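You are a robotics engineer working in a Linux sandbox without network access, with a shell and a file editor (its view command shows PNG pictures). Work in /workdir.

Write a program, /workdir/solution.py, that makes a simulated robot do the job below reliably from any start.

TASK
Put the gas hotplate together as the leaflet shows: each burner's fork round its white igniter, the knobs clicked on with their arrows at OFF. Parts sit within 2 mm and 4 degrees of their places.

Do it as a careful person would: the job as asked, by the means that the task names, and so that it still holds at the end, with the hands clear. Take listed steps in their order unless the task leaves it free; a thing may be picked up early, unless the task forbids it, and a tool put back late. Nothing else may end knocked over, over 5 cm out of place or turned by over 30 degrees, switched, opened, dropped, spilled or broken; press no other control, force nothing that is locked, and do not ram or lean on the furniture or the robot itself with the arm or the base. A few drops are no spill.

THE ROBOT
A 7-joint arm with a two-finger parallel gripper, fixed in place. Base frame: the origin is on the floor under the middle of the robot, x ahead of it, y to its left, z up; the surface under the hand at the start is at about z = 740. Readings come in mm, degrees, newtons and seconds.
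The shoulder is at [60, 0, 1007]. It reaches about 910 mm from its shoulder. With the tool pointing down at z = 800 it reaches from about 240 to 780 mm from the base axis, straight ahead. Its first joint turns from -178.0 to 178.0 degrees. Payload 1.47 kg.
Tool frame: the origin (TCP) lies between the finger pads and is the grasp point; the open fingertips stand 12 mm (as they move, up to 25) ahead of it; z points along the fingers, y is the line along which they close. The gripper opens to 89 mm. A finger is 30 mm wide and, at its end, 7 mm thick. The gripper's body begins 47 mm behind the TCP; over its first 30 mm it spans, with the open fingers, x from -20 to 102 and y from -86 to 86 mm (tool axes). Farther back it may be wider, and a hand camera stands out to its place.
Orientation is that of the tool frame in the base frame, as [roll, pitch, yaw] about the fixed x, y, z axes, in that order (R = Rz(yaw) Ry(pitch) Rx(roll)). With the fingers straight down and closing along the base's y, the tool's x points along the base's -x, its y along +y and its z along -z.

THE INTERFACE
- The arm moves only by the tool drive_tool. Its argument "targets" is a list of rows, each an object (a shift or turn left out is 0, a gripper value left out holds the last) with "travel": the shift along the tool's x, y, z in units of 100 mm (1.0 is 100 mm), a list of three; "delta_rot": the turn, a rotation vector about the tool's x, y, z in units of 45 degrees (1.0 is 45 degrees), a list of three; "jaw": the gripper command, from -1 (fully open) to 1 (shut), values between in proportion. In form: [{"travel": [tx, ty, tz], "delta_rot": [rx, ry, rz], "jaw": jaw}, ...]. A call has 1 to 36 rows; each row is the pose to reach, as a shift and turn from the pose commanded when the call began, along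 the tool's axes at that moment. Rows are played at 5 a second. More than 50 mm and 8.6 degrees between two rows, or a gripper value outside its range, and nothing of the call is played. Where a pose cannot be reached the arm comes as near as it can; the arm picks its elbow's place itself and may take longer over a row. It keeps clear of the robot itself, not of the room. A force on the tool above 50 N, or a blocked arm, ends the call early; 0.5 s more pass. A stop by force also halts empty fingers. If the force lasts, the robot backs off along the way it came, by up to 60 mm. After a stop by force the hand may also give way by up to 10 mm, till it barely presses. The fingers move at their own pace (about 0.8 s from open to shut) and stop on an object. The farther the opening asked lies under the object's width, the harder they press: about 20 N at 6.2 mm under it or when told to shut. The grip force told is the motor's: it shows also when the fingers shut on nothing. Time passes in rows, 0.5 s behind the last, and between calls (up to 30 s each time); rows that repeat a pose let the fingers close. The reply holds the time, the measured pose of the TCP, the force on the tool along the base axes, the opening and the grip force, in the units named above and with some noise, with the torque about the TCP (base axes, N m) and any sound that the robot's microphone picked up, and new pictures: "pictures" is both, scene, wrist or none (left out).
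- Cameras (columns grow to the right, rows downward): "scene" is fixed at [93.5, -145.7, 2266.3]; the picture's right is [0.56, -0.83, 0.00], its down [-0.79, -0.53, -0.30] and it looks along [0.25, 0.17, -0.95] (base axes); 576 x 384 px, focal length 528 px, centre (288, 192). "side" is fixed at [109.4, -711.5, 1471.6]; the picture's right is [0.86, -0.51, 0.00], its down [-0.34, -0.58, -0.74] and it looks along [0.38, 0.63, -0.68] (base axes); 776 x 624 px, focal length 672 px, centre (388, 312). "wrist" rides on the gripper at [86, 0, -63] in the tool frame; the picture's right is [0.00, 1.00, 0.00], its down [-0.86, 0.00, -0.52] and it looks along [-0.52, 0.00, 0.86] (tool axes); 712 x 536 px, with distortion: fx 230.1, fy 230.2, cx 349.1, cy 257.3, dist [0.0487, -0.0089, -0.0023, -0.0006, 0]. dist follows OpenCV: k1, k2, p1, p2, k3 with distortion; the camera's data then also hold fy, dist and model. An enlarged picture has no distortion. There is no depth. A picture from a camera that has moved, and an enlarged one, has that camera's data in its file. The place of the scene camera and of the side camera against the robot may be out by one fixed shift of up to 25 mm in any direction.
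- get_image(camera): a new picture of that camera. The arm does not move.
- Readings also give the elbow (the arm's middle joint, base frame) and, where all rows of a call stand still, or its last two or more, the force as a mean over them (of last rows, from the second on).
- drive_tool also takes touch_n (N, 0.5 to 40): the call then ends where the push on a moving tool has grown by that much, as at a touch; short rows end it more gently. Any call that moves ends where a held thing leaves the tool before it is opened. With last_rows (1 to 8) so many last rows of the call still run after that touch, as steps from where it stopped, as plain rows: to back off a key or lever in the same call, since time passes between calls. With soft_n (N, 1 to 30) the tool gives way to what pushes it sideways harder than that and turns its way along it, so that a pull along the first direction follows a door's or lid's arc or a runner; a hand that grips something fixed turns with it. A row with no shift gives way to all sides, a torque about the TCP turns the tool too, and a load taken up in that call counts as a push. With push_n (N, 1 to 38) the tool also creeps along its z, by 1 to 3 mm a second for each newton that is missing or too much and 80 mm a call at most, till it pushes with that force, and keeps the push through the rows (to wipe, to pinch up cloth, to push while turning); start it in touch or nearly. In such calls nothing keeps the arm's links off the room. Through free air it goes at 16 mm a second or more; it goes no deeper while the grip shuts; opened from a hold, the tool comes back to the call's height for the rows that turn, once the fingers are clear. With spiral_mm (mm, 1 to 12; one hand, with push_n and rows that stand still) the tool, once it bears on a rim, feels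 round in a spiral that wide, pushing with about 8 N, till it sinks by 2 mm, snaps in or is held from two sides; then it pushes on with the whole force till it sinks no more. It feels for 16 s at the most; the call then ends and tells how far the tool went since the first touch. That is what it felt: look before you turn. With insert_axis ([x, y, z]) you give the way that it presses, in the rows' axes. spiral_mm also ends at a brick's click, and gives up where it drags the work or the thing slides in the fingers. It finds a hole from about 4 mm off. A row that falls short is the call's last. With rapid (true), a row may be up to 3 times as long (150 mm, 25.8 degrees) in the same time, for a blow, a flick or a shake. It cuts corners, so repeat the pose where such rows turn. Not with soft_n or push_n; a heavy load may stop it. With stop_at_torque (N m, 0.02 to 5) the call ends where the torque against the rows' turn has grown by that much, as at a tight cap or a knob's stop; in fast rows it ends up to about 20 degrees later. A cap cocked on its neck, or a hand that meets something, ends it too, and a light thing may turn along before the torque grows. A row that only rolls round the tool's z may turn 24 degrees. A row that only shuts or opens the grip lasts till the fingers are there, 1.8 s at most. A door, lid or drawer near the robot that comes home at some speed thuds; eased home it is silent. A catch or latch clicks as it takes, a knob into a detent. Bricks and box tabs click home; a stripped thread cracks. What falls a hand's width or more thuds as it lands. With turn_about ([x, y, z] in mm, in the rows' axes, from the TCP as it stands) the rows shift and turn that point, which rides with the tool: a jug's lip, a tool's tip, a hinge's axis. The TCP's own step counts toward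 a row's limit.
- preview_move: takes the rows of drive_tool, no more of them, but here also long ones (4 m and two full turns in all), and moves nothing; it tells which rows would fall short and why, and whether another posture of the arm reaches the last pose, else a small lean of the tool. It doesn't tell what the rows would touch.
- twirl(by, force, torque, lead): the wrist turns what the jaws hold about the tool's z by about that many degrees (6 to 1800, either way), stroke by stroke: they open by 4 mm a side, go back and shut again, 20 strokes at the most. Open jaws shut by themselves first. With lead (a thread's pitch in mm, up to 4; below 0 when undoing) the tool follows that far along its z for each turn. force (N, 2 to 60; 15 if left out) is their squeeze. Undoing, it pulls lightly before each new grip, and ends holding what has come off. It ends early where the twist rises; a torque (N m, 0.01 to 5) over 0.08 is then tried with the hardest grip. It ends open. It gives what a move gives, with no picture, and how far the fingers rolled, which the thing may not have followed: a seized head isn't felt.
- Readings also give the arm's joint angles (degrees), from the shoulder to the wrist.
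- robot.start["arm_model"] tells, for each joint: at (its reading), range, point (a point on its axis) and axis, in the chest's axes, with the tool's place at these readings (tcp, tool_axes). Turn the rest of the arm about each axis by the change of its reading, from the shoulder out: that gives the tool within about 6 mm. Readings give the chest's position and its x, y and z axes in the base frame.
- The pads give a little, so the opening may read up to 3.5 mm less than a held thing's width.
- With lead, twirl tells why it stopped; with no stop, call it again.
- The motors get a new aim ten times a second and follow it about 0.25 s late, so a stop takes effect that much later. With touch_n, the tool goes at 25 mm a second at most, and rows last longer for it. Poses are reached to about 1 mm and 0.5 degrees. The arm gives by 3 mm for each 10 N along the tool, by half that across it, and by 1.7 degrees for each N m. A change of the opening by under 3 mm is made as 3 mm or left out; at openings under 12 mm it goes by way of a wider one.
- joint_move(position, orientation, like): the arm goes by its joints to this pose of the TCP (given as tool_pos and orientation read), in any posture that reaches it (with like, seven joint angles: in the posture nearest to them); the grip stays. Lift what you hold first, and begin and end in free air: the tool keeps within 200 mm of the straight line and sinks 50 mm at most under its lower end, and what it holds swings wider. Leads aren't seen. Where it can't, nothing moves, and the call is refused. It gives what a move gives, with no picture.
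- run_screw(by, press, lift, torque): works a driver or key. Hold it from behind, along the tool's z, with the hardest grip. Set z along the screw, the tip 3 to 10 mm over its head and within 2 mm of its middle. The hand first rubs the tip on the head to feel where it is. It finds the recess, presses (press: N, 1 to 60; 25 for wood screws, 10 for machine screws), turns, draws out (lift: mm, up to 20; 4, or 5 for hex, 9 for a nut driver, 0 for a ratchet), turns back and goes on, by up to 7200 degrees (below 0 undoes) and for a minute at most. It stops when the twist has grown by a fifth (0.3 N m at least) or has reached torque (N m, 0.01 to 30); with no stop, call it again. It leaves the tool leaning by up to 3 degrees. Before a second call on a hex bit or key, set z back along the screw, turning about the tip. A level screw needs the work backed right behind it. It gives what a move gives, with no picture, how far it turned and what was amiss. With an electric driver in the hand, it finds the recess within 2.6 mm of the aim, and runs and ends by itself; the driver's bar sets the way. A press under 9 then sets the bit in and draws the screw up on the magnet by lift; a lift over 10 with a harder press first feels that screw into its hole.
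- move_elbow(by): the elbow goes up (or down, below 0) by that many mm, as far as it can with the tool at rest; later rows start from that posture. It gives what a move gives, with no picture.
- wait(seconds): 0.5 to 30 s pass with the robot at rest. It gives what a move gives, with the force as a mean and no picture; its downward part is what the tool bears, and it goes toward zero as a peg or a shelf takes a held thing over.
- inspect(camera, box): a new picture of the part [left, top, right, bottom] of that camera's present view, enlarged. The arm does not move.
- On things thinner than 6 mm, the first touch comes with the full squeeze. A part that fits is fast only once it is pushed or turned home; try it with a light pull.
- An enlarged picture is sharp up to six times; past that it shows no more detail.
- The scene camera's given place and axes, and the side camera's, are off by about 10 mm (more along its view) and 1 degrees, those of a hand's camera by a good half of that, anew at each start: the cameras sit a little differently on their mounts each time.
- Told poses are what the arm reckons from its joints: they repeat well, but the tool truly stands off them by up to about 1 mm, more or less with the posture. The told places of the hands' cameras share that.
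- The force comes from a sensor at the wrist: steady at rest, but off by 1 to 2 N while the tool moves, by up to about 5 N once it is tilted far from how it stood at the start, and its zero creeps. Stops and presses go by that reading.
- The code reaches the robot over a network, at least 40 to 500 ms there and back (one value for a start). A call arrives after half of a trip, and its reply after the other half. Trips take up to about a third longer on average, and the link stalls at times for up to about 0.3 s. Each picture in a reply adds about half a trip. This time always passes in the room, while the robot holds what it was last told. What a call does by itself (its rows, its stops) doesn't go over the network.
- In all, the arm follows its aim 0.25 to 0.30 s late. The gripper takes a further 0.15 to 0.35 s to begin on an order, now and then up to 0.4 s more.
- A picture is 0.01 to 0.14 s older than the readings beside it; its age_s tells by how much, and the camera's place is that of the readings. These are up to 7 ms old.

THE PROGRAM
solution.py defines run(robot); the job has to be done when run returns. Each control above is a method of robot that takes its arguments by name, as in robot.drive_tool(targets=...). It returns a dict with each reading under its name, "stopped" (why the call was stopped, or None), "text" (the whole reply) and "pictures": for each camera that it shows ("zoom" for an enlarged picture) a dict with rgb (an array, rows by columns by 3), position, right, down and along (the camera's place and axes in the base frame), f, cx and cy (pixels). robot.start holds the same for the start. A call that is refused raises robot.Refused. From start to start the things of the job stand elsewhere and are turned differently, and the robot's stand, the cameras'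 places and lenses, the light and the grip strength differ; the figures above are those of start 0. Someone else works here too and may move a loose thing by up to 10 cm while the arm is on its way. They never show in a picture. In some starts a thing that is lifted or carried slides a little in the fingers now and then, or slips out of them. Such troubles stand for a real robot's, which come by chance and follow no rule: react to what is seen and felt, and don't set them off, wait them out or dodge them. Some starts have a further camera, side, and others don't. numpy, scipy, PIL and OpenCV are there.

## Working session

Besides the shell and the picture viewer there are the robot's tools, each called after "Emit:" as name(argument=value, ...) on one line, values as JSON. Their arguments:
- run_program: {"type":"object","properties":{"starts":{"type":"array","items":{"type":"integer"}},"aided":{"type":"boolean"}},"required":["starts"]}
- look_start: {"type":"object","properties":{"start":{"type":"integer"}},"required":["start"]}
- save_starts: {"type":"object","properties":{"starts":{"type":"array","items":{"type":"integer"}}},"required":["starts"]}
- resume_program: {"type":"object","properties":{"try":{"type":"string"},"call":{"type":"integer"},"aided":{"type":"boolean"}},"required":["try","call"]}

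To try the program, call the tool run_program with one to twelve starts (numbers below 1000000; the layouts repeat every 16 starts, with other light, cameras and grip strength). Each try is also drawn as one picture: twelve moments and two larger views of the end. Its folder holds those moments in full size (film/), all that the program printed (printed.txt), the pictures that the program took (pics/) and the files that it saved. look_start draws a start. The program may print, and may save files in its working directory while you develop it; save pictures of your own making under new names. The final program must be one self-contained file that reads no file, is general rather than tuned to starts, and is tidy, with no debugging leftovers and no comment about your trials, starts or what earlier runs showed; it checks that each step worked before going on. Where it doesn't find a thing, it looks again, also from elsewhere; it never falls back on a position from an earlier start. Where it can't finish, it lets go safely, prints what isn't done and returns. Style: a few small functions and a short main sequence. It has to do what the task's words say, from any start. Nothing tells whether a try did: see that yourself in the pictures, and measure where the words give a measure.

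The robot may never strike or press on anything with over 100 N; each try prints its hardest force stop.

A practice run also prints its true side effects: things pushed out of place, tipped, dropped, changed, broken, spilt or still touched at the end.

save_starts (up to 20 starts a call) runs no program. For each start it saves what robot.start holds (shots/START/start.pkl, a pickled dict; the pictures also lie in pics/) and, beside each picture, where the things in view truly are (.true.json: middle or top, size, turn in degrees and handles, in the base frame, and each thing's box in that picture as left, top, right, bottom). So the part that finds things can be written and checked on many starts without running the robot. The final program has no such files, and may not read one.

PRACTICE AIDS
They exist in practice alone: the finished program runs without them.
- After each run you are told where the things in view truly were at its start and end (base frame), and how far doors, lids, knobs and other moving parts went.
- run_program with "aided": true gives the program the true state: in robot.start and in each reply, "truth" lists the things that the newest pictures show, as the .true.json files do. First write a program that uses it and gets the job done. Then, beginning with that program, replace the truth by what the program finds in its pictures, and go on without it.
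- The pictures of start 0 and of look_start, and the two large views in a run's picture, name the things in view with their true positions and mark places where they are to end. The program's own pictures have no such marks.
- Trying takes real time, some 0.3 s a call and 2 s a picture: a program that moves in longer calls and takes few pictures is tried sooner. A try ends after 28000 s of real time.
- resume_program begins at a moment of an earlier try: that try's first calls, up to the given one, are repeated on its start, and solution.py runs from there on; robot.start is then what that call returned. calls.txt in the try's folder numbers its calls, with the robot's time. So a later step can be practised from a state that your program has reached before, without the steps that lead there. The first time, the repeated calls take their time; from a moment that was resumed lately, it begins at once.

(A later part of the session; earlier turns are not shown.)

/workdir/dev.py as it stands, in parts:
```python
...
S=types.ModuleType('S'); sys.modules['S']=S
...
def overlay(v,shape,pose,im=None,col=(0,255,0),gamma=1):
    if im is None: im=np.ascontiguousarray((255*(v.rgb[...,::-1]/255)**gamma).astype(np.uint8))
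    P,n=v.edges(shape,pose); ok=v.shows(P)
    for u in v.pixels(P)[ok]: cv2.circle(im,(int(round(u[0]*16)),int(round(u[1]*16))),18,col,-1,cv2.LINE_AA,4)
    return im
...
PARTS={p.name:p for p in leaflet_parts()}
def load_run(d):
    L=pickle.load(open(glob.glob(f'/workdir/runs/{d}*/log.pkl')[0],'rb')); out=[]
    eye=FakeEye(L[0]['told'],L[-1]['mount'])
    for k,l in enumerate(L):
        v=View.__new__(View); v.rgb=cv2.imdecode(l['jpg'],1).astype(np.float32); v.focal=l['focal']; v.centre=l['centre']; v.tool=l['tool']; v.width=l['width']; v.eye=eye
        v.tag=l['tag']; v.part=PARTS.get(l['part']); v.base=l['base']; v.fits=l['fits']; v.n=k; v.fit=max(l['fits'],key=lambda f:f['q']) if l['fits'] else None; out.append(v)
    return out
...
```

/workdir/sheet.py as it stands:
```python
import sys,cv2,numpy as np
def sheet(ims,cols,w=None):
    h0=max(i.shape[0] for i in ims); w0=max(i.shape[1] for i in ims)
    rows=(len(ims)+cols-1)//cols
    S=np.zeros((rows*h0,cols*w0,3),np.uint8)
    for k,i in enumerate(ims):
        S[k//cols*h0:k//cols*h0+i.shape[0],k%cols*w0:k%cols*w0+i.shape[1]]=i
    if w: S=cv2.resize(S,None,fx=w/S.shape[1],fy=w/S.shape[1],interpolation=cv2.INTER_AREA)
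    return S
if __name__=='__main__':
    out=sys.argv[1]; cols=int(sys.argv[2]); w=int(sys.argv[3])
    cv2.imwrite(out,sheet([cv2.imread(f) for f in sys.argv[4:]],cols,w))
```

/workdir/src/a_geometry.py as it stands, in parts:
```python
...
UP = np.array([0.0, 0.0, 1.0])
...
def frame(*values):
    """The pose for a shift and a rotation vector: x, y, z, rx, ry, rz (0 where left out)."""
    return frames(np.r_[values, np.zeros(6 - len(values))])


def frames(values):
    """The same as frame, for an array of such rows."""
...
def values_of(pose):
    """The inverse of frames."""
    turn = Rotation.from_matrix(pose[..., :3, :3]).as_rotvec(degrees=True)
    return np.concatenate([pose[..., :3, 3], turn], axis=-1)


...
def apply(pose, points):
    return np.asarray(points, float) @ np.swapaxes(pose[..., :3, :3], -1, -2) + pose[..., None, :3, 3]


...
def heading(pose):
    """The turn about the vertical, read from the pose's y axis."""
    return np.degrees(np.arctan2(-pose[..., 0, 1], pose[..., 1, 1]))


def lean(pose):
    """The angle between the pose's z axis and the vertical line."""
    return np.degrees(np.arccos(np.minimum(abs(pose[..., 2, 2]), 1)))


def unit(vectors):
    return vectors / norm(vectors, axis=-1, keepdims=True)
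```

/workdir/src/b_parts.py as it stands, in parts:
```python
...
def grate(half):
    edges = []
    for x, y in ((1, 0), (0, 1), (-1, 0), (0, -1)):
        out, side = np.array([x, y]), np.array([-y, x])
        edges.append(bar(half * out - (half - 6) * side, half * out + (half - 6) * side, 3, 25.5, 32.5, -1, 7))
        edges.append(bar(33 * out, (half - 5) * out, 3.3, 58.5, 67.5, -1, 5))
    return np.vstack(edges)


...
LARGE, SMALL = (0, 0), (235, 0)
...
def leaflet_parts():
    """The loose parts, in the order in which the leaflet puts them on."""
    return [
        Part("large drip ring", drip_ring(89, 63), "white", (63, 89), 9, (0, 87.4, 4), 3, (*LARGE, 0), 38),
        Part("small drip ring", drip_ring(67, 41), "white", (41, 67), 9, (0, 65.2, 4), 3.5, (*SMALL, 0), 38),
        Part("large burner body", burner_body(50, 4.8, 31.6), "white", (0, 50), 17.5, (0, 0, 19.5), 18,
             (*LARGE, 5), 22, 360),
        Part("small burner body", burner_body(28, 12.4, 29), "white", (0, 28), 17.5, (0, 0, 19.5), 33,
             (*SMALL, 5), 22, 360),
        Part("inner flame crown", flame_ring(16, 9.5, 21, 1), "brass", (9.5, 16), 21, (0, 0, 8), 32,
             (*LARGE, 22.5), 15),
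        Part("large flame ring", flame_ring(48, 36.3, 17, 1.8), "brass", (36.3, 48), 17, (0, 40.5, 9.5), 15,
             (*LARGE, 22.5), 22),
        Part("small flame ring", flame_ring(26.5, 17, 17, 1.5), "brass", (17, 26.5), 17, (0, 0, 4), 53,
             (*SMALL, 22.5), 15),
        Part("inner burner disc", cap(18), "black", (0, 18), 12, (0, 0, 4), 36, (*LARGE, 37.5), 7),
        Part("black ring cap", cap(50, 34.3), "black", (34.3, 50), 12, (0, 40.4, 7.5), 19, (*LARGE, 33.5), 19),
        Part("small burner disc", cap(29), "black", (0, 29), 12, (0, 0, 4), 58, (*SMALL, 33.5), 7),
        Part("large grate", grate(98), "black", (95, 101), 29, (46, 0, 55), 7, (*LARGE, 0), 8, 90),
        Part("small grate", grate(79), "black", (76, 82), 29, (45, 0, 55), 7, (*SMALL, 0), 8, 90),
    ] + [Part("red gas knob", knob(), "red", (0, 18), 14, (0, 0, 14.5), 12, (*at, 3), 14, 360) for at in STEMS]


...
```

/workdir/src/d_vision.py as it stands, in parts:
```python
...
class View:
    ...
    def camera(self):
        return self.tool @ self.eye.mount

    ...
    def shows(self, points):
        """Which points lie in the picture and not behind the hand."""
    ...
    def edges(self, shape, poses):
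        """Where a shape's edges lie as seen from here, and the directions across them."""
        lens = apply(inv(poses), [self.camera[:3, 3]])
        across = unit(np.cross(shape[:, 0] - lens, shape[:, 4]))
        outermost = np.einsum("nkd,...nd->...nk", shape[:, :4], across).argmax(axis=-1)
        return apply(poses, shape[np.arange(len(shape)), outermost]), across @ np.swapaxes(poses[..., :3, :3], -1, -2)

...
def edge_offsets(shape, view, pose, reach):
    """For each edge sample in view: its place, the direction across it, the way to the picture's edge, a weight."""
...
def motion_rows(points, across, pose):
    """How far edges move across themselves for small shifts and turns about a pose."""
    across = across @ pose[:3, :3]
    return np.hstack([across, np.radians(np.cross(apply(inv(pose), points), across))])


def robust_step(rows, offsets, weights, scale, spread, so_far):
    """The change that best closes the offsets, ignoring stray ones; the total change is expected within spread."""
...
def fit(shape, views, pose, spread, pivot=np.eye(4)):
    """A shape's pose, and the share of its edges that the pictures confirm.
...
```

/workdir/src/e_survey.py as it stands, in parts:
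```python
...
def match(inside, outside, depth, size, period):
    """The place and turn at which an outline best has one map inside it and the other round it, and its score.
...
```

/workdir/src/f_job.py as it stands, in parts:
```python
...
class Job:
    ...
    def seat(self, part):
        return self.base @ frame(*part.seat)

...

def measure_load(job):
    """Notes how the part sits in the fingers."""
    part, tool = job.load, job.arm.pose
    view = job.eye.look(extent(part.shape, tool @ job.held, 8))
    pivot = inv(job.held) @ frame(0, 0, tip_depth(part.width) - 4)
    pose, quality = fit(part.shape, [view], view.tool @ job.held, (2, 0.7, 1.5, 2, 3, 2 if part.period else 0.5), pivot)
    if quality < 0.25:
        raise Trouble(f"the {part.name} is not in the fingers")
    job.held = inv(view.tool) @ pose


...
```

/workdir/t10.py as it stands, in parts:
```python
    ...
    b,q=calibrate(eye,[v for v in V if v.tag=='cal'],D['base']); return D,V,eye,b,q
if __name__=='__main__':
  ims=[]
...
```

View /workdir/v/a.png

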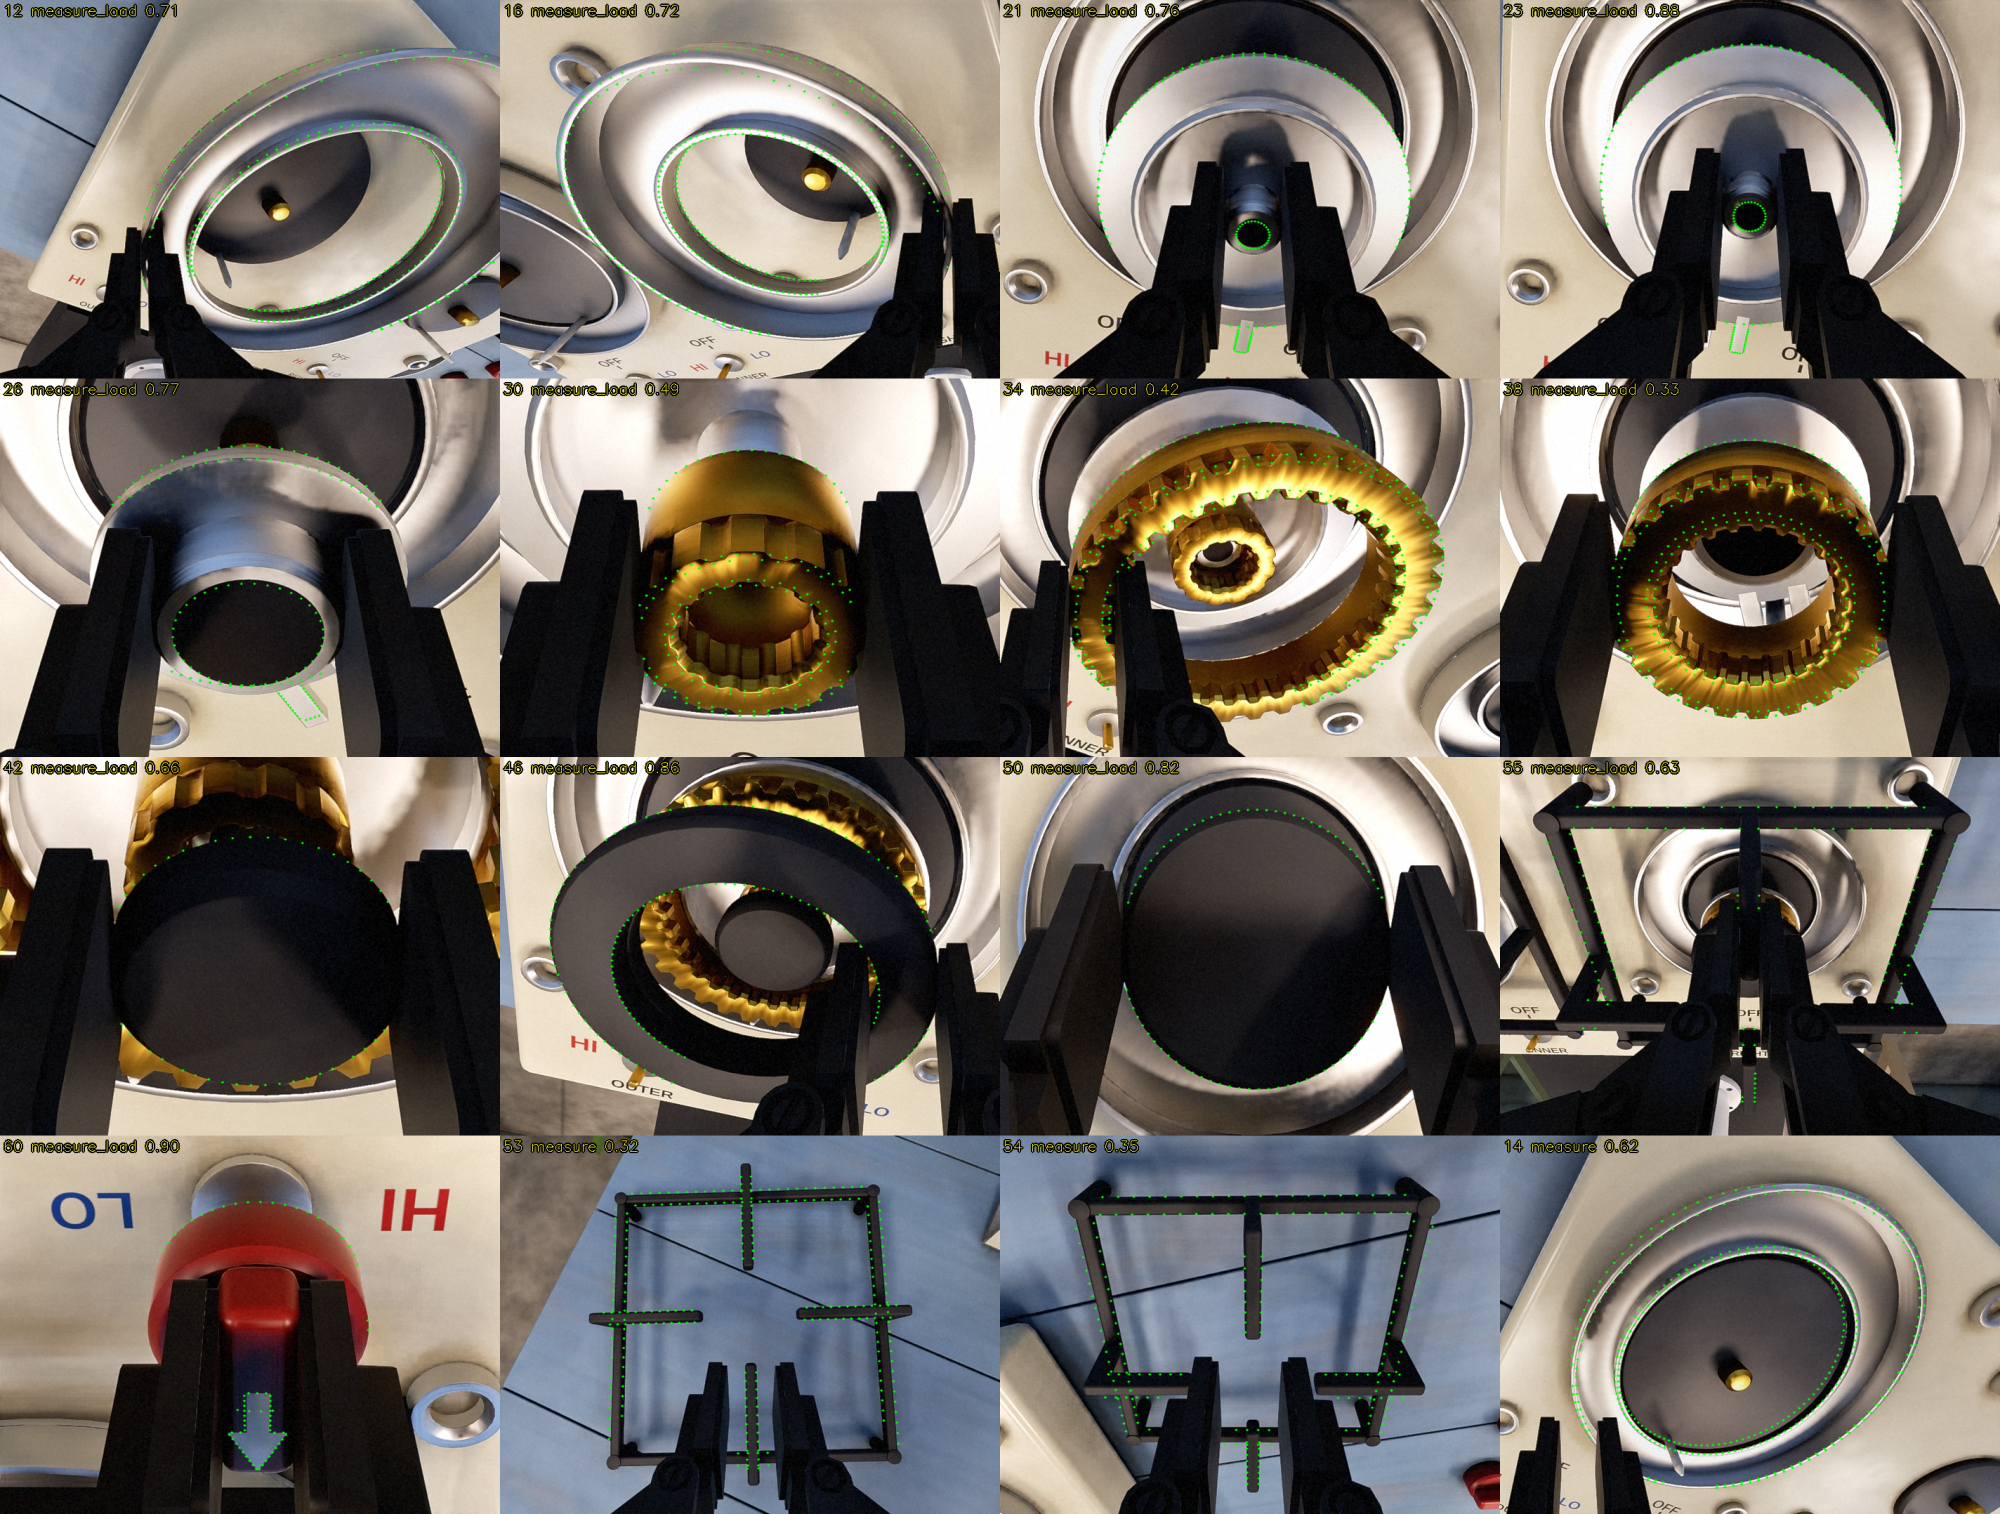

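```bash
cd /workdir; cat > refine.py <<'E'
"""joint fit of edge-corner offsets and per-view poses"""
from dev import *
import collections
def groups_of(shape):
    # corner key: (radius or max-norm, z, shade, hole)
    c=shape[:,:4]; out=np.cross(shape[:,4],UP)
    side=np.einsum('nkd,nd->nk',c,out)
    keys={}; idx=np.zeros(c.shape[:2],int)
    for i in range(len(c)):
        sig=tuple(np.round(np.r_[side[i],c[i,:,2],shape[i,5,0]],1))
        for k in range(4): idx[i,k]=keys.setdefault((round(side[i,k],1),round(c[i,k,2],1),sig),len(keys))
    return list(keys),idx,out
def refine(name,obs,it=3,show_to=None):
    p=PARTS[name]; shape=p.shape.copy(); keys,idx,out=groups_of(shape); K=len(keys); X=np.zeros((K,2))
    poses=[o[1] for o in obs]
    for reach in (1.5,1.2,1,.8,.7)[:it+2]:
        R=[];O=[];W=[];G=[]
        n=2*K+6*len(obs); pri=np.r_[np.tile([1.,1.],K),np.concatenate([np.maximum(o[2],1e-3) for o in obs])]
        for j,(v,P0,sp) in enumerate(obs):
            P=poses[j]; lens=apply(inv(P),[v.camera[:3,3]]); ac=unit(np.cross(shape[:,0]-lens,shape[:,4])); om=np.einsum('nkd,nd->nk',shape[:,:4],ac).argmax(1)
            seen=v.shows(v.edges(shape,P)[0]); pts,a,off,w=edge_offsets(shape,v,P,reach)
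            g=idx[np.arange(len(shape)),om][seen]; r=np.zeros((len(g),n)); i=np.arange(len(g))
            r[i,2*g]=(ac*out).sum(1)[seen]; r[i,2*g+1]=ac[seen,2]; r[:,2*K+6*j:2*K+6*j+6]=motion_rows(pts,a,P)
            R.append(r);O.append(off);W.append(w);G.append(g)
        R,O,W,G=map(np.concatenate,(R,O,W,G))
        so=np.r_[X.ravel(),np.concatenate([values_of(inv(o[1])@P) for o,P in zip(obs,poses)])]
        st=robust_step(R,O,W,reach/4,pri,so); d=st[:2*K].reshape(K,2); X+=d
        shape[:,:4]+=d[idx][...,:1]*out[:,None]+d[idx][...,1:]*UP
        poses=[P@frames(st[2*K+6*j:2*K+6*j+6]) for j,P in enumerate(poses)]
    res=O-R@st; good=W*(abs(res)<.3)
    print(name,len(obs),'q %.2f'%good.mean(),' '.join('(%.1f,%.1f|%d)->(%.2f,%.2f) n%d q%.1f;'%(k[0],k[1],k[2][-1],k[0]+X[i,0],k[1]+X[i,1],(G==i).sum(),good[G==i].mean()) for i,k in enumerate(keys) if (G==i).sum()>25))
    return shape,poses
def gather(runs):
    obs=collections.defaultdict(list)
    for r in runs:
        for v in load_run(r):
            if v.fit is None or v.part is None or v.fit['n']==len(S.FITTING_EDGES) or v.fit['q']<.25: continue
            p=v.part; P=v.fit['pose'].copy(); yaw=3 if p.period else 0
            if v.tag=='measure_load': sp=(2,2,2,2,2,yaw)
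            else:
                h=(inv(v.base)@P)[2,3]; z=-60 if h<-30 else p.seat[2]
                if abs(h-z)>3 or lean(P)>3: continue
                P=frame(*P[:2,3],v.base[2,3]+z,0,0,heading(P)); sp=(2,2,.15 if z<0 else .5,.1,.1,yaw)
            obs[p.name].append((v,P,np.array(sp,float)))
    return obs
if __name__=='__main__':
    obs=gather(sys.argv[1].split(','))
    import t6
    for t,v in t6.L[:26]:
        x=[x for x in t6.T if x['name']==t][0]; p=PARTS[t]; P=frame(*x['centre'][:2],740,0,0,x['yaw'])@frame(0,6*('body' in t)); sp=np.array([2,2,.15,.1,.1,3 if p.period else 0])
        obs[t].append((v,fit(p.shape,[v],P,sp)[0],sp))
    ims=[]
    for n in obs:
        if len(sys.argv)>2 and not any(a in n for a in sys.argv[2:]): continue
        sh,poses=refine(n,obs[n])
        for j in (0,1): ims.append(overlay(obs[n][j][0],sh,poses[j],gamma=.8))
    cv2.imwrite('v/a.png',sheet(ims,4,2400))
E
python - <<'E'
s=open('/workdir/src/b_parts.py').read()
s=s.replace('(*LARGE, 5), 22, 360','(*LARGE, 5.5), 22, 360').replace('(*SMALL, 5), 22, 360','(*SMALL, 5.5), 22, 360').replace('22.5)','25.5)').replace('37.5)','40.5)').replace('33.5)','36.5)')
s=s.replace('(half - 6) * side, 3, 25.5, 32.5','(half - 6) * side, 3.8, 25.5, 32.5')
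open('/workdir/src/b_parts.py','w').write(s)
E
python refine.py 011
```

```text
large drip ring 6 q 0.52 (89.0,0.0|0)->(89.27,-0.20) n99 q0.5; (89.0,14.0|0)->(88.97,14.10) n327 q0.5; (-87.0,14.0|1)->(-86.87,14.10) n427 q0.6; (-63.0,0.0|0)->(-62.65,0.41) n395 q0.4; (-63.0,6.0|0)->(-62.10,5.42) n185 q0.5; (65.0,6.0|0)->(64.48,6.53) n571 q0.5;
small drip ring 6 q 0.63 (67.0,0.0|0)->(66.79,-0.36) n107 q0.5; (67.0,14.0|0)->(67.43,12.88) n384 q0.5; (-65.0,14.0|1)->(-65.65,13.71) n489 q0.7; (-41.0,0.0|0)->(-42.08,-0.44) n353 q0.7; (-41.0,6.0|0)->(-40.85,7.43) n222 q0.9; (43.0,6.0|0)->(42.70,6.57) n563 q0.6;
large burner body 7 q 0.95 (50.0,17.5|0)->(50.06,17.97) n581 q1.0; (50.0,14.0|0)->(49.44,14.23) n30 q0.9; (50.0,17.5|0)->(50.06,17.96) n551 q1.0; (4.8,31.6|-1)->(4.93,30.96) n217 q0.9; (8.9,17.5|1)->(8.93,16.97) n107 q1.0; (-3.9,17.5|1)->(-3.95,17.96) n109 q1.0; (62.0,17.5|1)->(62.10,17.69) n36 q0.9;
small burner body 7 q 0.91 (28.0,17.5|0)->(28.09,17.78) n466 q0.9; (28.0,14.0|0)->(27.65,13.99) n125 q0.9; (28.0,17.5|0)->(28.11,17.71) n349 q0.9; (12.4,29.0|-1)->(12.52,28.67) n266 q0.9; (8.9,17.5|1)->(8.98,17.46) n110 q1.0; (-3.9,17.5|1)->(-3.90,17.72) n110 q1.0; (40.0,17.5|1)->(40.20,17.58) n44 q0.8;
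inner flame crown 6 q 0.59 (16.0,0.0|0)->(15.72,-0.27) n114 q0.8; (16.0,21.0|0)->(15.83,21.04) n142 q0.7; (16.0,21.0|1)->(15.77,21.07) n247 q0.5; (15.0,21.0|1)->(15.79,21.08) n233 q0.5; (-10.5,21.0|1)->(-10.58,20.91) n192 q0.6; (-11.5,21.0|1)->(-10.60,20.99) n210 q0.6;
large flame ring 6 q 0.40 (48.0,0.0|0)->(47.96,0.24) n138 q0.7; (48.0,17.0|0)->(48.42,16.48) n373 q0.4; (48.0,17.0|1)->(48.39,15.84) n511 q0.3; (46.2,17.0|1)->(45.59,17.78) n529 q0.4; (-37.3,17.0|1)->(-37.35,17.92) n484 q0.4; (-39.1,17.0|1)->(-38.87,16.68) n505 q0.4;
small flame ring 6 q 0.45 (26.5,0.0|0)->(26.86,0.17) n194 q0.8; (26.5,17.0|0)->(26.79,16.99) n262 q0.6; (26.5,17.0|1)->(26.93,16.97) n454 q0.4; (25.0,17.0|1)->(25.49,17.09) n450 q0.2; (-18.0,17.0|1)->(-18.17,17.09) n330 q0.5; (-19.5,17.0|1)->(-18.15,17.08) n360 q0.5;
inner burner disc 6 q 0.84 (18.0,6.0|-1)->(17.94,6.06) n114 q0.7; (18.0,12.0|-1)->(17.98,11.91) n136 q1.0; (16.0,14.0|-1)->(15.98,13.98) n39 q0.8;
black ring cap 6 q 0.89 (50.0,6.0|-1)->(50.76,6.38) n148 q0.8; (50.0,12.0|-1)->(50.75,12.17) n325 q1.0; (48.0,14.0|-1)->(48.31,14.33) n36 q1.0; (-34.3,14.0|0)->(-34.96,13.93) n498 q0.8;
small burner disc 6 q 0.88 (29.0,6.0|-1)->(29.01,5.97) n82 q0.8; (29.0,12.0|-1)->(28.87,12.18) n352 q0.9; (27.0,14.0|-1)->(27.01,14.00) n46 q1.0;
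large grate 3 q 0.85 (101.8,25.5|-1)->(101.08,25.84) n104 q0.8; (101.8,32.5|-1)->(99.93,32.55) n160 q0.9; (-94.2,25.5|-1)->(-93.74,25.52) n212 q0.8; (-94.2,32.5|-1)->(-94.59,32.31) n52 q0.9; (3.3,58.5|-1)->(3.14,58.09) n96 q0.9; (3.3,67.5|-1)->(3.48,66.61) n144 q0.9;
small grate 6 q 0.79 (82.8,25.5|-1)->(81.71,25.75) n80 q0.9; (82.8,32.5|-1)->(81.26,31.96) n290 q0.8; (-75.2,25.5|-1)->(-74.73,25.29) n281 q0.8; (-75.2,32.5|-1)->(-75.14,32.36) n80 q1.0; (3.3,58.5|-1)->(3.02,57.57) n66 q0.7; (3.3,67.5|-1)->(3.41,66.57) n181 q0.7;
red gas knob 16 q 0.88 (6.5,27.1|1)->(6.53,27.22) n283 q1.0; (-5.5,27.1|1)->(-5.32,27.15) n64 q1.0; (1.9,27.1|1)->(1.81,27.05) n256 q1.0; (2.8,27.1|1)->(3.01,27.20) n48 q1.0; (17.9,0.0|0)->(17.95,-0.01) n286 q0.8; (17.9,12.0|0)->(17.95,11.85) n423 q0.8;
```

```bash
cd /workdir; f=runs/011_start17/log.txt; awk '/== large drip/,/== large burner/' $f | grep '^   \.' | sed -e 's/   \. //' -e 's/ T \[[^]]*\]//' | cut -c1-150 | head -24;  python - <<'E'
import re,numpy as np,collections
d=collections.defaultdict(list)
for l in open('/workdir/runs/011_start17/log.txt'):
    m=re.match(r'   \. (\w+) (\d+) (\{.*?\})? .* ok .* e \[(.*?)\]',l)
    if m: d[m[1],min(int(m[2]),9),bool(m[3])].append([float(x) for x in m[4].split()])
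for k,v in sorted(d.items()): print(k,len(v),np.mean(v,0).round(2),np.std(v,0).round(2))
E
```

```text
travel 20  15 ok [333.6, 461.9, 828.1] e [-0.7  0.2 -0.7] F [0.1, -0.4, 0.0] w 15.6 J [ 42  24  19 111 -11  46   7]   t 55.7
pick_up 2  None ok [334.7, 461.4, 790.9] e [ 0.3 -0.3  0. ] F [0.2, 0.0, -0.3] w 15.6 J [ 42  28  18 112 -13  42   8]   t 56.9
pick_up 8 {'touch_n': 5} None ok [334.4, 461.5, 768.2] e [-0.  -0.2 -0.7] F [0.0, 0.0, -0.2] w 15.6 J [ 43  30  17 113 -14  39   9]   t 59.1
pick_up 3  0 ok [334.4, 461.5, 768.4] e [-0.  -0.1 -0.3] F [0.0, -0.3, -0.1] w 3.4 J [ 43  30  17 113 -14  39   8]   t 60.7
travel 15  None ok [410.5, 239.2, 875.1] e [ 0.1 -0.3  0.8] F [0.2, 0.0, -1.2] w 4.2 J [ 24  -1  10 135   0  47   3]   t 64.3
set_down 1  None ok [410.1, 240.4, 868.7] e [0.2 0.1 0.2] F [-0.2, 0.1, -1.4] w 4.2 J [ 25   0  10 135  -2  46   6]   t 65.3
set_down 23 {'touch_n': 4} None NO [409.6, 240.7, 830.4] e [-0.3  0.4  5.9] F [-0.9, 0.4, -0.5] w 3.4 J [ 25   4  10 137  -4  39   7] stopped in row 2
set_down 5  None ok [410.1, 240.1, 873.4] e [ 0.2 -0.2 -0.1] F [0.2, -0.1, -1.6] w 4.2 J [ 25  -1  11 135  -2  46   6]   t 71.9
set_down 1  None ok [409.8, 240.4, 867.9] e [0.1 0.4 0.2] F [-0.2, -0.4, -1.4] w 4.2 J [ 24  -1  11 136  -2  45   6]   t 72.9
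set_down 23 {'touch_n': 4} None NO [409.4, 240.4, 828.1] e [-0.3  0.4  4.4] F [-0.8, -0.7, 0.3] w 4.2 J [ 24   4  11 138  -4  38   7] stopped in row 2
let_go 3  14 ok [409.7, 239.4, 827.8] e [ 0.3 -1.  -0.3] F [0.3, -0.2, 0.1] w 14.1 J [ 24   4  10 138  -4  38   7]   t 79.6
let_go 6  None ok [410.4, 239.7, 888.8] e [ 0.9 -0.4  0.8] F [0.0, -0.4, 0.0] w 14.1 J [ 24  -3  11 134  -1  48   5]   t 81.4
travel 24  15.5 ok [289.6, -316.7, 829.7] e [ 1.5 -0.8  0.9] F [0.1, -0.2, -0.1] w 14.1 J [-21  -2 -33 144  -2  37  -3]   t 87.1
pick_up 2  None ok [287.8, -316.5, 790.7] e [ 0.8 -0.2  0.2] F [0.3, 0.0, -0.2] w 14.1 J [-22   5 -32 145   6  30  -8]   t 88.3
pick_up 8 {'touch_n': 5} None ok [288.1, -317.4, 769.1] e [ 1.1 -1.1  0.6] F [0.0, -0.1, 0.1] w 14.1 J [-22  10 -30 145  11  27 -12]   t 90.5
pick_up 3  0 ok [288.2, -317.4, 769.1] e [ 0.9 -0.8  0.4] F [0.0, 0.0, -0.1] w 4.2 J [-22  10 -30 145  11  27 -12]   t 92.1
travel 15  None ok [438.7, -131.5, 874.7] e [ 0.   0.8 -0.6] F [-0.2, -0.2, -1.2] w 4.2 J [ -4  -6 -15 140  -2  46   2]   t 95.7
set_down 1  None ok [437.7, -133.2, 869.1] e [0.4 0.  0.3] F [0.2, -0.2, -1.1] w 4.2 J [ -4  -5 -16 139   0  46  -1]   t 96.7
set_down 23 {'touch_n': 4} None NO [436.9, -133.1, 832.0] e [-0.4  0.1  7.2] F [-0.2, -0.7, -0.4] w 4.2 J [ -4   0 -16 142   2  39  -2] stopped in row
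set_down 5  None ok [437.5, -133.2, 873.8] e [ 0.2  0.  -0. ] F [0.1, 0.1, -1.2] w 4.2 J [ -4  -5 -16 139   0  47  -1]   t 103.1
set_down 1  None ok [437.9, -133.4, 868.5] e [ 0.8 -0.1 -0.2] F [0.1, -0.4, -0.9] w 4.2 J [ -4  -5 -16 140   0  45  -1]   t 104.1
set_down 22 {'touch_n': 4} None NO [436.9, -133.8, 831.3] e [-0.2 -0.5  6.6] F [0.0, -0.3, -0.7] w 4.2 J [ -4   0 -16 142   2  38  -3] stopped in row 
set_down 5  None ok [437.2, -132.9, 873.9] e [0.1 0.4 0.2] F [0.2, -0.2, -1.0] w 4.2 J [ -4  -6 -16 140   0  46   0]   t 110.5
set_down 1  None ok [437.1, -132.4, 868.5] e [ 0.5  0.9 -0.1] F [0.1, -0.4, -1.1] w 4.2 J [ -4  -6 -15 141   0  43   0]   t 111.5
('let_go', 3, False) 15 [0.09 0.01 0.07] [0.22 0.32 0.28]
('let_go', 5, False) 5 [-0.08 -0.02  0.26] [0.62 0.23 0.39]
('let_go', 6, False) 7 [ 0.59  0.23 -0.07] [0.78 0.39 0.86]
('pick_up', 2, False) 15 [-0.05 -0.09  0.4 ] [0.8  0.45 0.84]
('pick_up', 3, False) 15 [-0.02 -0.02  0.01] [0.44 0.34 0.46]
('pick_up', 8, True) 15 [-0.03 -0.01 -0.07] [0.66 0.46 0.62]
('press_home', 1, False) 2 [-0.15  0.75  0.65] [0.25 0.85 0.15]
('press_home', 6, True) 16 [ 0.01 -0.07 -1.15] [0.36 0.22 0.84]
('set_down', 1, False) 37 [ 0.08 -0.   -0.04] [0.43 0.49 0.43]
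('set_down', 2, False) 18 [0.22 0.13 0.3 ] [0.54 0.41 0.37]
('set_down', 3, False) 8 [-0.05  0.25 -0.06] [0.41 0.35 0.23]
('set_down', 5, False) 4 [0.15 0.2  0.18] [0.05 0.32 0.27]
('travel', 1, False) 1 [-1.4 -0.3  0.8] [0. 0. 0.]
('travel', 3, False) 1 [-0.1  0.  -0.8] [0. 0. 0.]
('travel', 6, False) 1 [ 0.1  0.1 -0.5] [0. 0. 0.]
('travel', 7, False) 3 [-0.63  0.47 -0.3 ] [0.45 0.37 1.1 ]
('travel', 9, False) 42 [-0.26 -0.08 -0.12] [0.9  0.51 0.96]
```

```bash
cd /workdir && ls && cat build.sh && wc -l src/*.py && cat src/a_geometry.py src/b_parts.py
```

```text
__pycache__
build.sh
cal1.pkl
cal1b.pkl
dbg
dev.py
devlib.py
geo.py
m.py
pics
refine.py
runs
sheet.py
shots
show.py
solution.py
src
start0
t1.py
t10.py
t11.py
t12.py
t2.py
t3.py
t4.py
t5.py
t6.py
t7.py
t8.py
t9.py
v
#!/bin/bash
cd /workdir; cat src/[a-y]*.py "$@" > solution.py; python -m py_compile solution.py && wc -l solution.py
   72 src/a_geometry.py
  148 src/b_parts.py
  121 src/c_arm.py
  183 src/d_vision.py
  103 src/e_survey.py
  235 src/f_job.py
  862 total
"""Puts the gas hotplate together, in the order of its leaflet.

The hand camera is calibrated on the hotplate. Each part is then found by its colour, measured by
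fitting its known edges, picked up, measured again in the fingers, lowered on to its seat by touch
and checked. Lengths are in mm, angles in degrees; poses are 4 x 4 matrices.
"""
from dataclasses import dataclass

import cv2
import numpy as np
from numpy.linalg import inv, norm
from scipy.spatial.transform import Rotation

UP = np.array([0.0, 0.0, 1.0])


class Trouble(Exception):
    """A step did not work out."""


# ---------------------------------------------------------------- poses

def frame(*values):
    """The pose for a shift and a rotation vector: x, y, z, rx, ry, rz (0 where left out)."""
    return frames(np.r_[values, np.zeros(6 - len(values))])


def frames(values):
    """The same as frame, for an array of such rows."""
    poses = np.zeros(values.shape[:-1] + (4, 4))
    poses[..., :3, :3] = Rotation.from_rotvec(values[..., 3:], degrees=True).as_matrix()
    poses[..., :3, 3] = values[..., :3]
    poses[..., 3, 3] = 1
    return poses


def values_of(pose):
    """The inverse of frames."""
    turn = Rotation.from_matrix(pose[..., :3, :3]).as_rotvec(degrees=True)
    return np.concatenate([pose[..., :3, 3], turn], axis=-1)


def spin(angle):
    return frame(0, 0, 0, 0, 0, angle)


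def raised(pose, by):
    return frame(0, 0, by) @ pose


def apply(pose, points):
    return np.asarray(points, float) @ np.swapaxes(pose[..., :3, :3], -1, -2) + pose[..., None, :3, 3]


def wrap(angle, period=360):
    return (angle + period / 2) % period - period / 2


def heading(pose):
    """The turn about the vertical, read from the pose's y axis."""
    return np.degrees(np.arctan2(-pose[..., 0, 1], pose[..., 1, 1]))


def lean(pose):
    """The angle between the pose's z axis and the vertical line."""
    return np.degrees(np.arccos(np.minimum(abs(pose[..., 2, 2]), 1)))


def unit(vectors):
    return vectors / norm(vectors, axis=-1, keepdims=True)


# ---------------------------------------------------------------- the hotplate and its parts
# A shape is a list of edge samples. Each holds four corners of the solid's cross-section (the one
# that stands out most, as seen from the camera, makes the edge), the edge's direction and its
# shade: 1 where the solid is brighter than what lies beside it, -1 where darker, 0 if unknown.

def samples(points, along, section, shade):
    out = np.cross(along, UP)
    corners = [points + side * out + z * UP for side, z in (section * 4)[:4]]
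    return np.stack(corners + [along, np.full_like(along, shade)], axis=1)


def circle(section, shade=0, hole=False, at=(0, 0)):
    """The outline of a turned solid, or of a hole in one; section lists (radius, height)."""
    count = int(np.clip(section[0][0] * 3.1, 31, 101))
    angle = np.arange(count) * 2 * np.pi / count
    way = -1 if hole else 1
    along = way * np.c_[-np.sin(angle), np.cos(angle), 0 * angle]
    return samples(np.r_[at, 0.0], along, [(way * r, z) for r, z in section], shade)


def line(start, end, section, shade=0, step=1.5):
    """A straight edge with the solid on its left; section lists (way to the right, height)."""
    start, end = np.r_[start, 0.0], np.r_[end, 0.0]
    count = max(2, int(norm(end - start) / step))
    points = start + np.outer((np.arange(count) + 0.5) / count, end - start)
    return samples(points, np.tile(unit(end - start), (count, 1)), section, shade)


def bar(start, end, half, low, high, shade=0, step=1.5):
    """Both long edges of a level bar."""
    section = [(half, low), (half, high)]
    return np.vstack([line(start, end, section, shade, step), line(end, start, section, shade, step)])


def drip_ring(outer, inner):
    return np.vstack([circle([(outer, 0), (outer, 14)]), circle([(outer - 2, 14)], 1, hole=True),
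                      circle([(inner, 0), (inner, 6)], hole=True), circle([(inner + 2, 6)])])


def burner_body(flange, dot, top):
    prongs = [bar((x, -flange - 1), (x, -flange - 11.5), 2.5, 17.5, 17.5, 1, 1) for x in (-6.4, 6.4)]
    tips = [line((x - 2, -flange - 12), (x + 2, -flange - 12), [(0, 17.5)], 1, 1) for x in (-6.4, 6.4)]
    return np.vstack([circle([(flange, 17.5)]), circle([(flange, 14), (flange, 17.5)]),
                      circle([(dot, top)], -1)] + prongs + tips)


def flame_ring(outer, inner, top, tooth):
    return np.vstack([circle([(outer, 0), (outer, top)]), circle([(outer, top)], 1),
                      circle([(outer - tooth, top)], 1), circle([(inner + 1, top)], 1, hole=True),
                      circle([(inner + 1 + tooth, top)], 1, hole=True)])


def cap(outer, inner=None):
    edges = [circle([(outer, 6), (outer, 12), (outer - 2, 14)], -1)]
    if inner:
        edges.append(circle([(inner, 14)], hole=True))
    return np.vstack(edges)


def grate(half):
    edges = []
    for x, y in ((1, 0), (0, 1), (-1, 0), (0, -1)):
        out, side = np.array([x, y]), np.array([-y, x])
        edges.append(bar(half * out - (half - 6) * side, half * out + (half - 6) * side, 3.8, 25.5, 32.5, -1, 7))
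        edges.append(bar(33 * out, (half - 5) * out, 3.3, 58.5, 67.5, -1, 5))
    return np.vstack(edges)


def knob():
    arrow = [(0, 14.3), (-4.5, 5.5), (-1.9, 5.5), (-1.9, -2.8), (1.9, -2.8), (1.9, 5.5), (4.5, 5.5)]
    edges = [line(a, b, [(0, 27.1)], 1, 1) for a, b in zip(arrow, arrow[1:] + arrow[:1])]
    return np.vstack(edges + [circle([(17.9, 0), (17.9, 12), (15.9, 14)])])


@dataclass(eq=False)
class Part:
    """A part, in its own frame: the origin is the middle of its underside."""
    name: str
    shape: np.ndarray
    colour: str
    radii: tuple        # inner and outer radius of the face that shows this colour
    face: float         # that face's height
    hold: tuple         # where the fingertips go; they close along y
    width: float        # the opening when it is held
    seat: tuple         # its place on the hotplate
    entry: float        # it may meet the hotplate from this far over its seat
    period: int = 0     # the least turn that leaves it the same; 0 for a round part
    pose: np.ndarray = None
    done: bool = False


# The hotplate's frame: the origin is on its top, under the large burner; y points away from the knobs.
DECK = 60
OUTLINE = [(-120, -194), (340, -194), (340, 116), (-120, 116)]
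LARGE, SMALL = (0, 0), (235, 0)
PLATES = [(LARGE, 62), (SMALL, 40)]
IGNITERS = [(0, -57), (235, -35)]
STEMS = [(-50, -151), (50, -151), (235, -151)]
SOCKETS = [(x + i * half, j * half) for x, half in ((0, 98), (235, 79)) for i in (-1, 1) for j in (-1, 1)]
PLATE_EDGES = np.vstack([circle([(r - 0.2, 0), (r - 0.2, 3.8), (r - 1.4, 5)], -1, at=at) for at, r in PLATES])
FITTING_EDGES = np.vstack([circle([(11, 0), (11, 6)], at=at) for at in SOCKETS]
                          + [circle([(8, 6)], at=at) for at in SOCKETS]
                          + [circle([(12, 0), (12, 3)], at=at) for at in STEMS])


def leaflet_parts():
    """The loose parts, in the order in which the leaflet puts them on."""
    return [
        Part("large drip ring", drip_ring(89, 63), "white", (63, 89), 9, (0, 87.4, 4), 3, (*LARGE, 0), 38),
        Part("small drip ring", drip_ring(67, 41), "white", (41, 67), 9, (0, 65.2, 4), 3.5, (*SMALL, 0), 38),
        Part("large burner body", burner_body(50, 4.8, 31.6), "white", (0, 50), 17.5, (0, 0, 19.5), 18,
             (*LARGE, 5.5), 22, 360),
        Part("small burner body", burner_body(28, 12.4, 29), "white", (0, 28), 17.5, (0, 0, 19.5), 33,
             (*SMALL, 5.5), 22, 360),
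        Part("inner flame crown", flame_ring(16, 9.5, 21, 1), "brass", (9.5, 16), 21, (0, 0, 8), 32,
             (*LARGE, 25.5), 15),
        Part("large flame ring", flame_ring(48, 36.3, 17, 1.8), "brass", (36.3, 48), 17, (0, 40.5, 9.5), 15,
             (*LARGE, 25.5), 22),
        Part("small flame ring", flame_ring(26.5, 17, 17, 1.5), "brass", (17, 26.5), 17, (0, 0, 4), 53,
             (*SMALL, 25.5), 15),
        Part("inner burner disc", cap(18), "black", (0, 18), 12, (0, 0, 4), 36, (*LARGE, 40.5), 7),
        Part("black ring cap", cap(50, 34.3), "black", (34.3, 50), 12, (0, 40.4, 7.5), 19, (*LARGE, 36.5), 19),
        Part("small burner disc", cap(29), "black", (0, 29), 12, (0, 0, 4), 58, (*SMALL, 36.5), 7),
        Part("large grate", grate(98), "black", (95, 101), 29, (46, 0, 55), 7, (*LARGE, 0), 8, 90),
        Part("small grate", grate(79), "black", (76, 82), 29, (45, 0, 55), 7, (*SMALL, 0), 8, 90),
    ] + [Part("red gas knob", knob(), "red", (0, 18), 14, (0, 0, 14.5), 12, (*at, 3), 14, 360) for at in STEMS]


def grips(part):
    """The fingertips' poses on a part: by turn about the part, by side of the camera, by tilt."""
    if part.colour == "red":
        turns = [90]
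    else:
        turns = range(0, 360, 90 if part.period == 90 else 10)
    tip = tip_depth(part.width)
    return np.array([[[spin(turn) @ frame(*part.hold, 0, 0, side) @ frame(0, 0, 0, 180) @ tilted(tilt, tip)
                       for tilt in TILTS] for side in (0, 180)] for turn in turns])


TILTS = (0, 12, 20, 26, 32, 38, 44)


def tilted(tilt, tip):
    """The tool, tilted with its camera up, such that the fingers' lowest corner is level with the origin."""
    corner = max(15 - tilt / 2, 5)
    return frame(-corner, 0, 0, 0, tilt) @ frame(15, 0, -tip)
```

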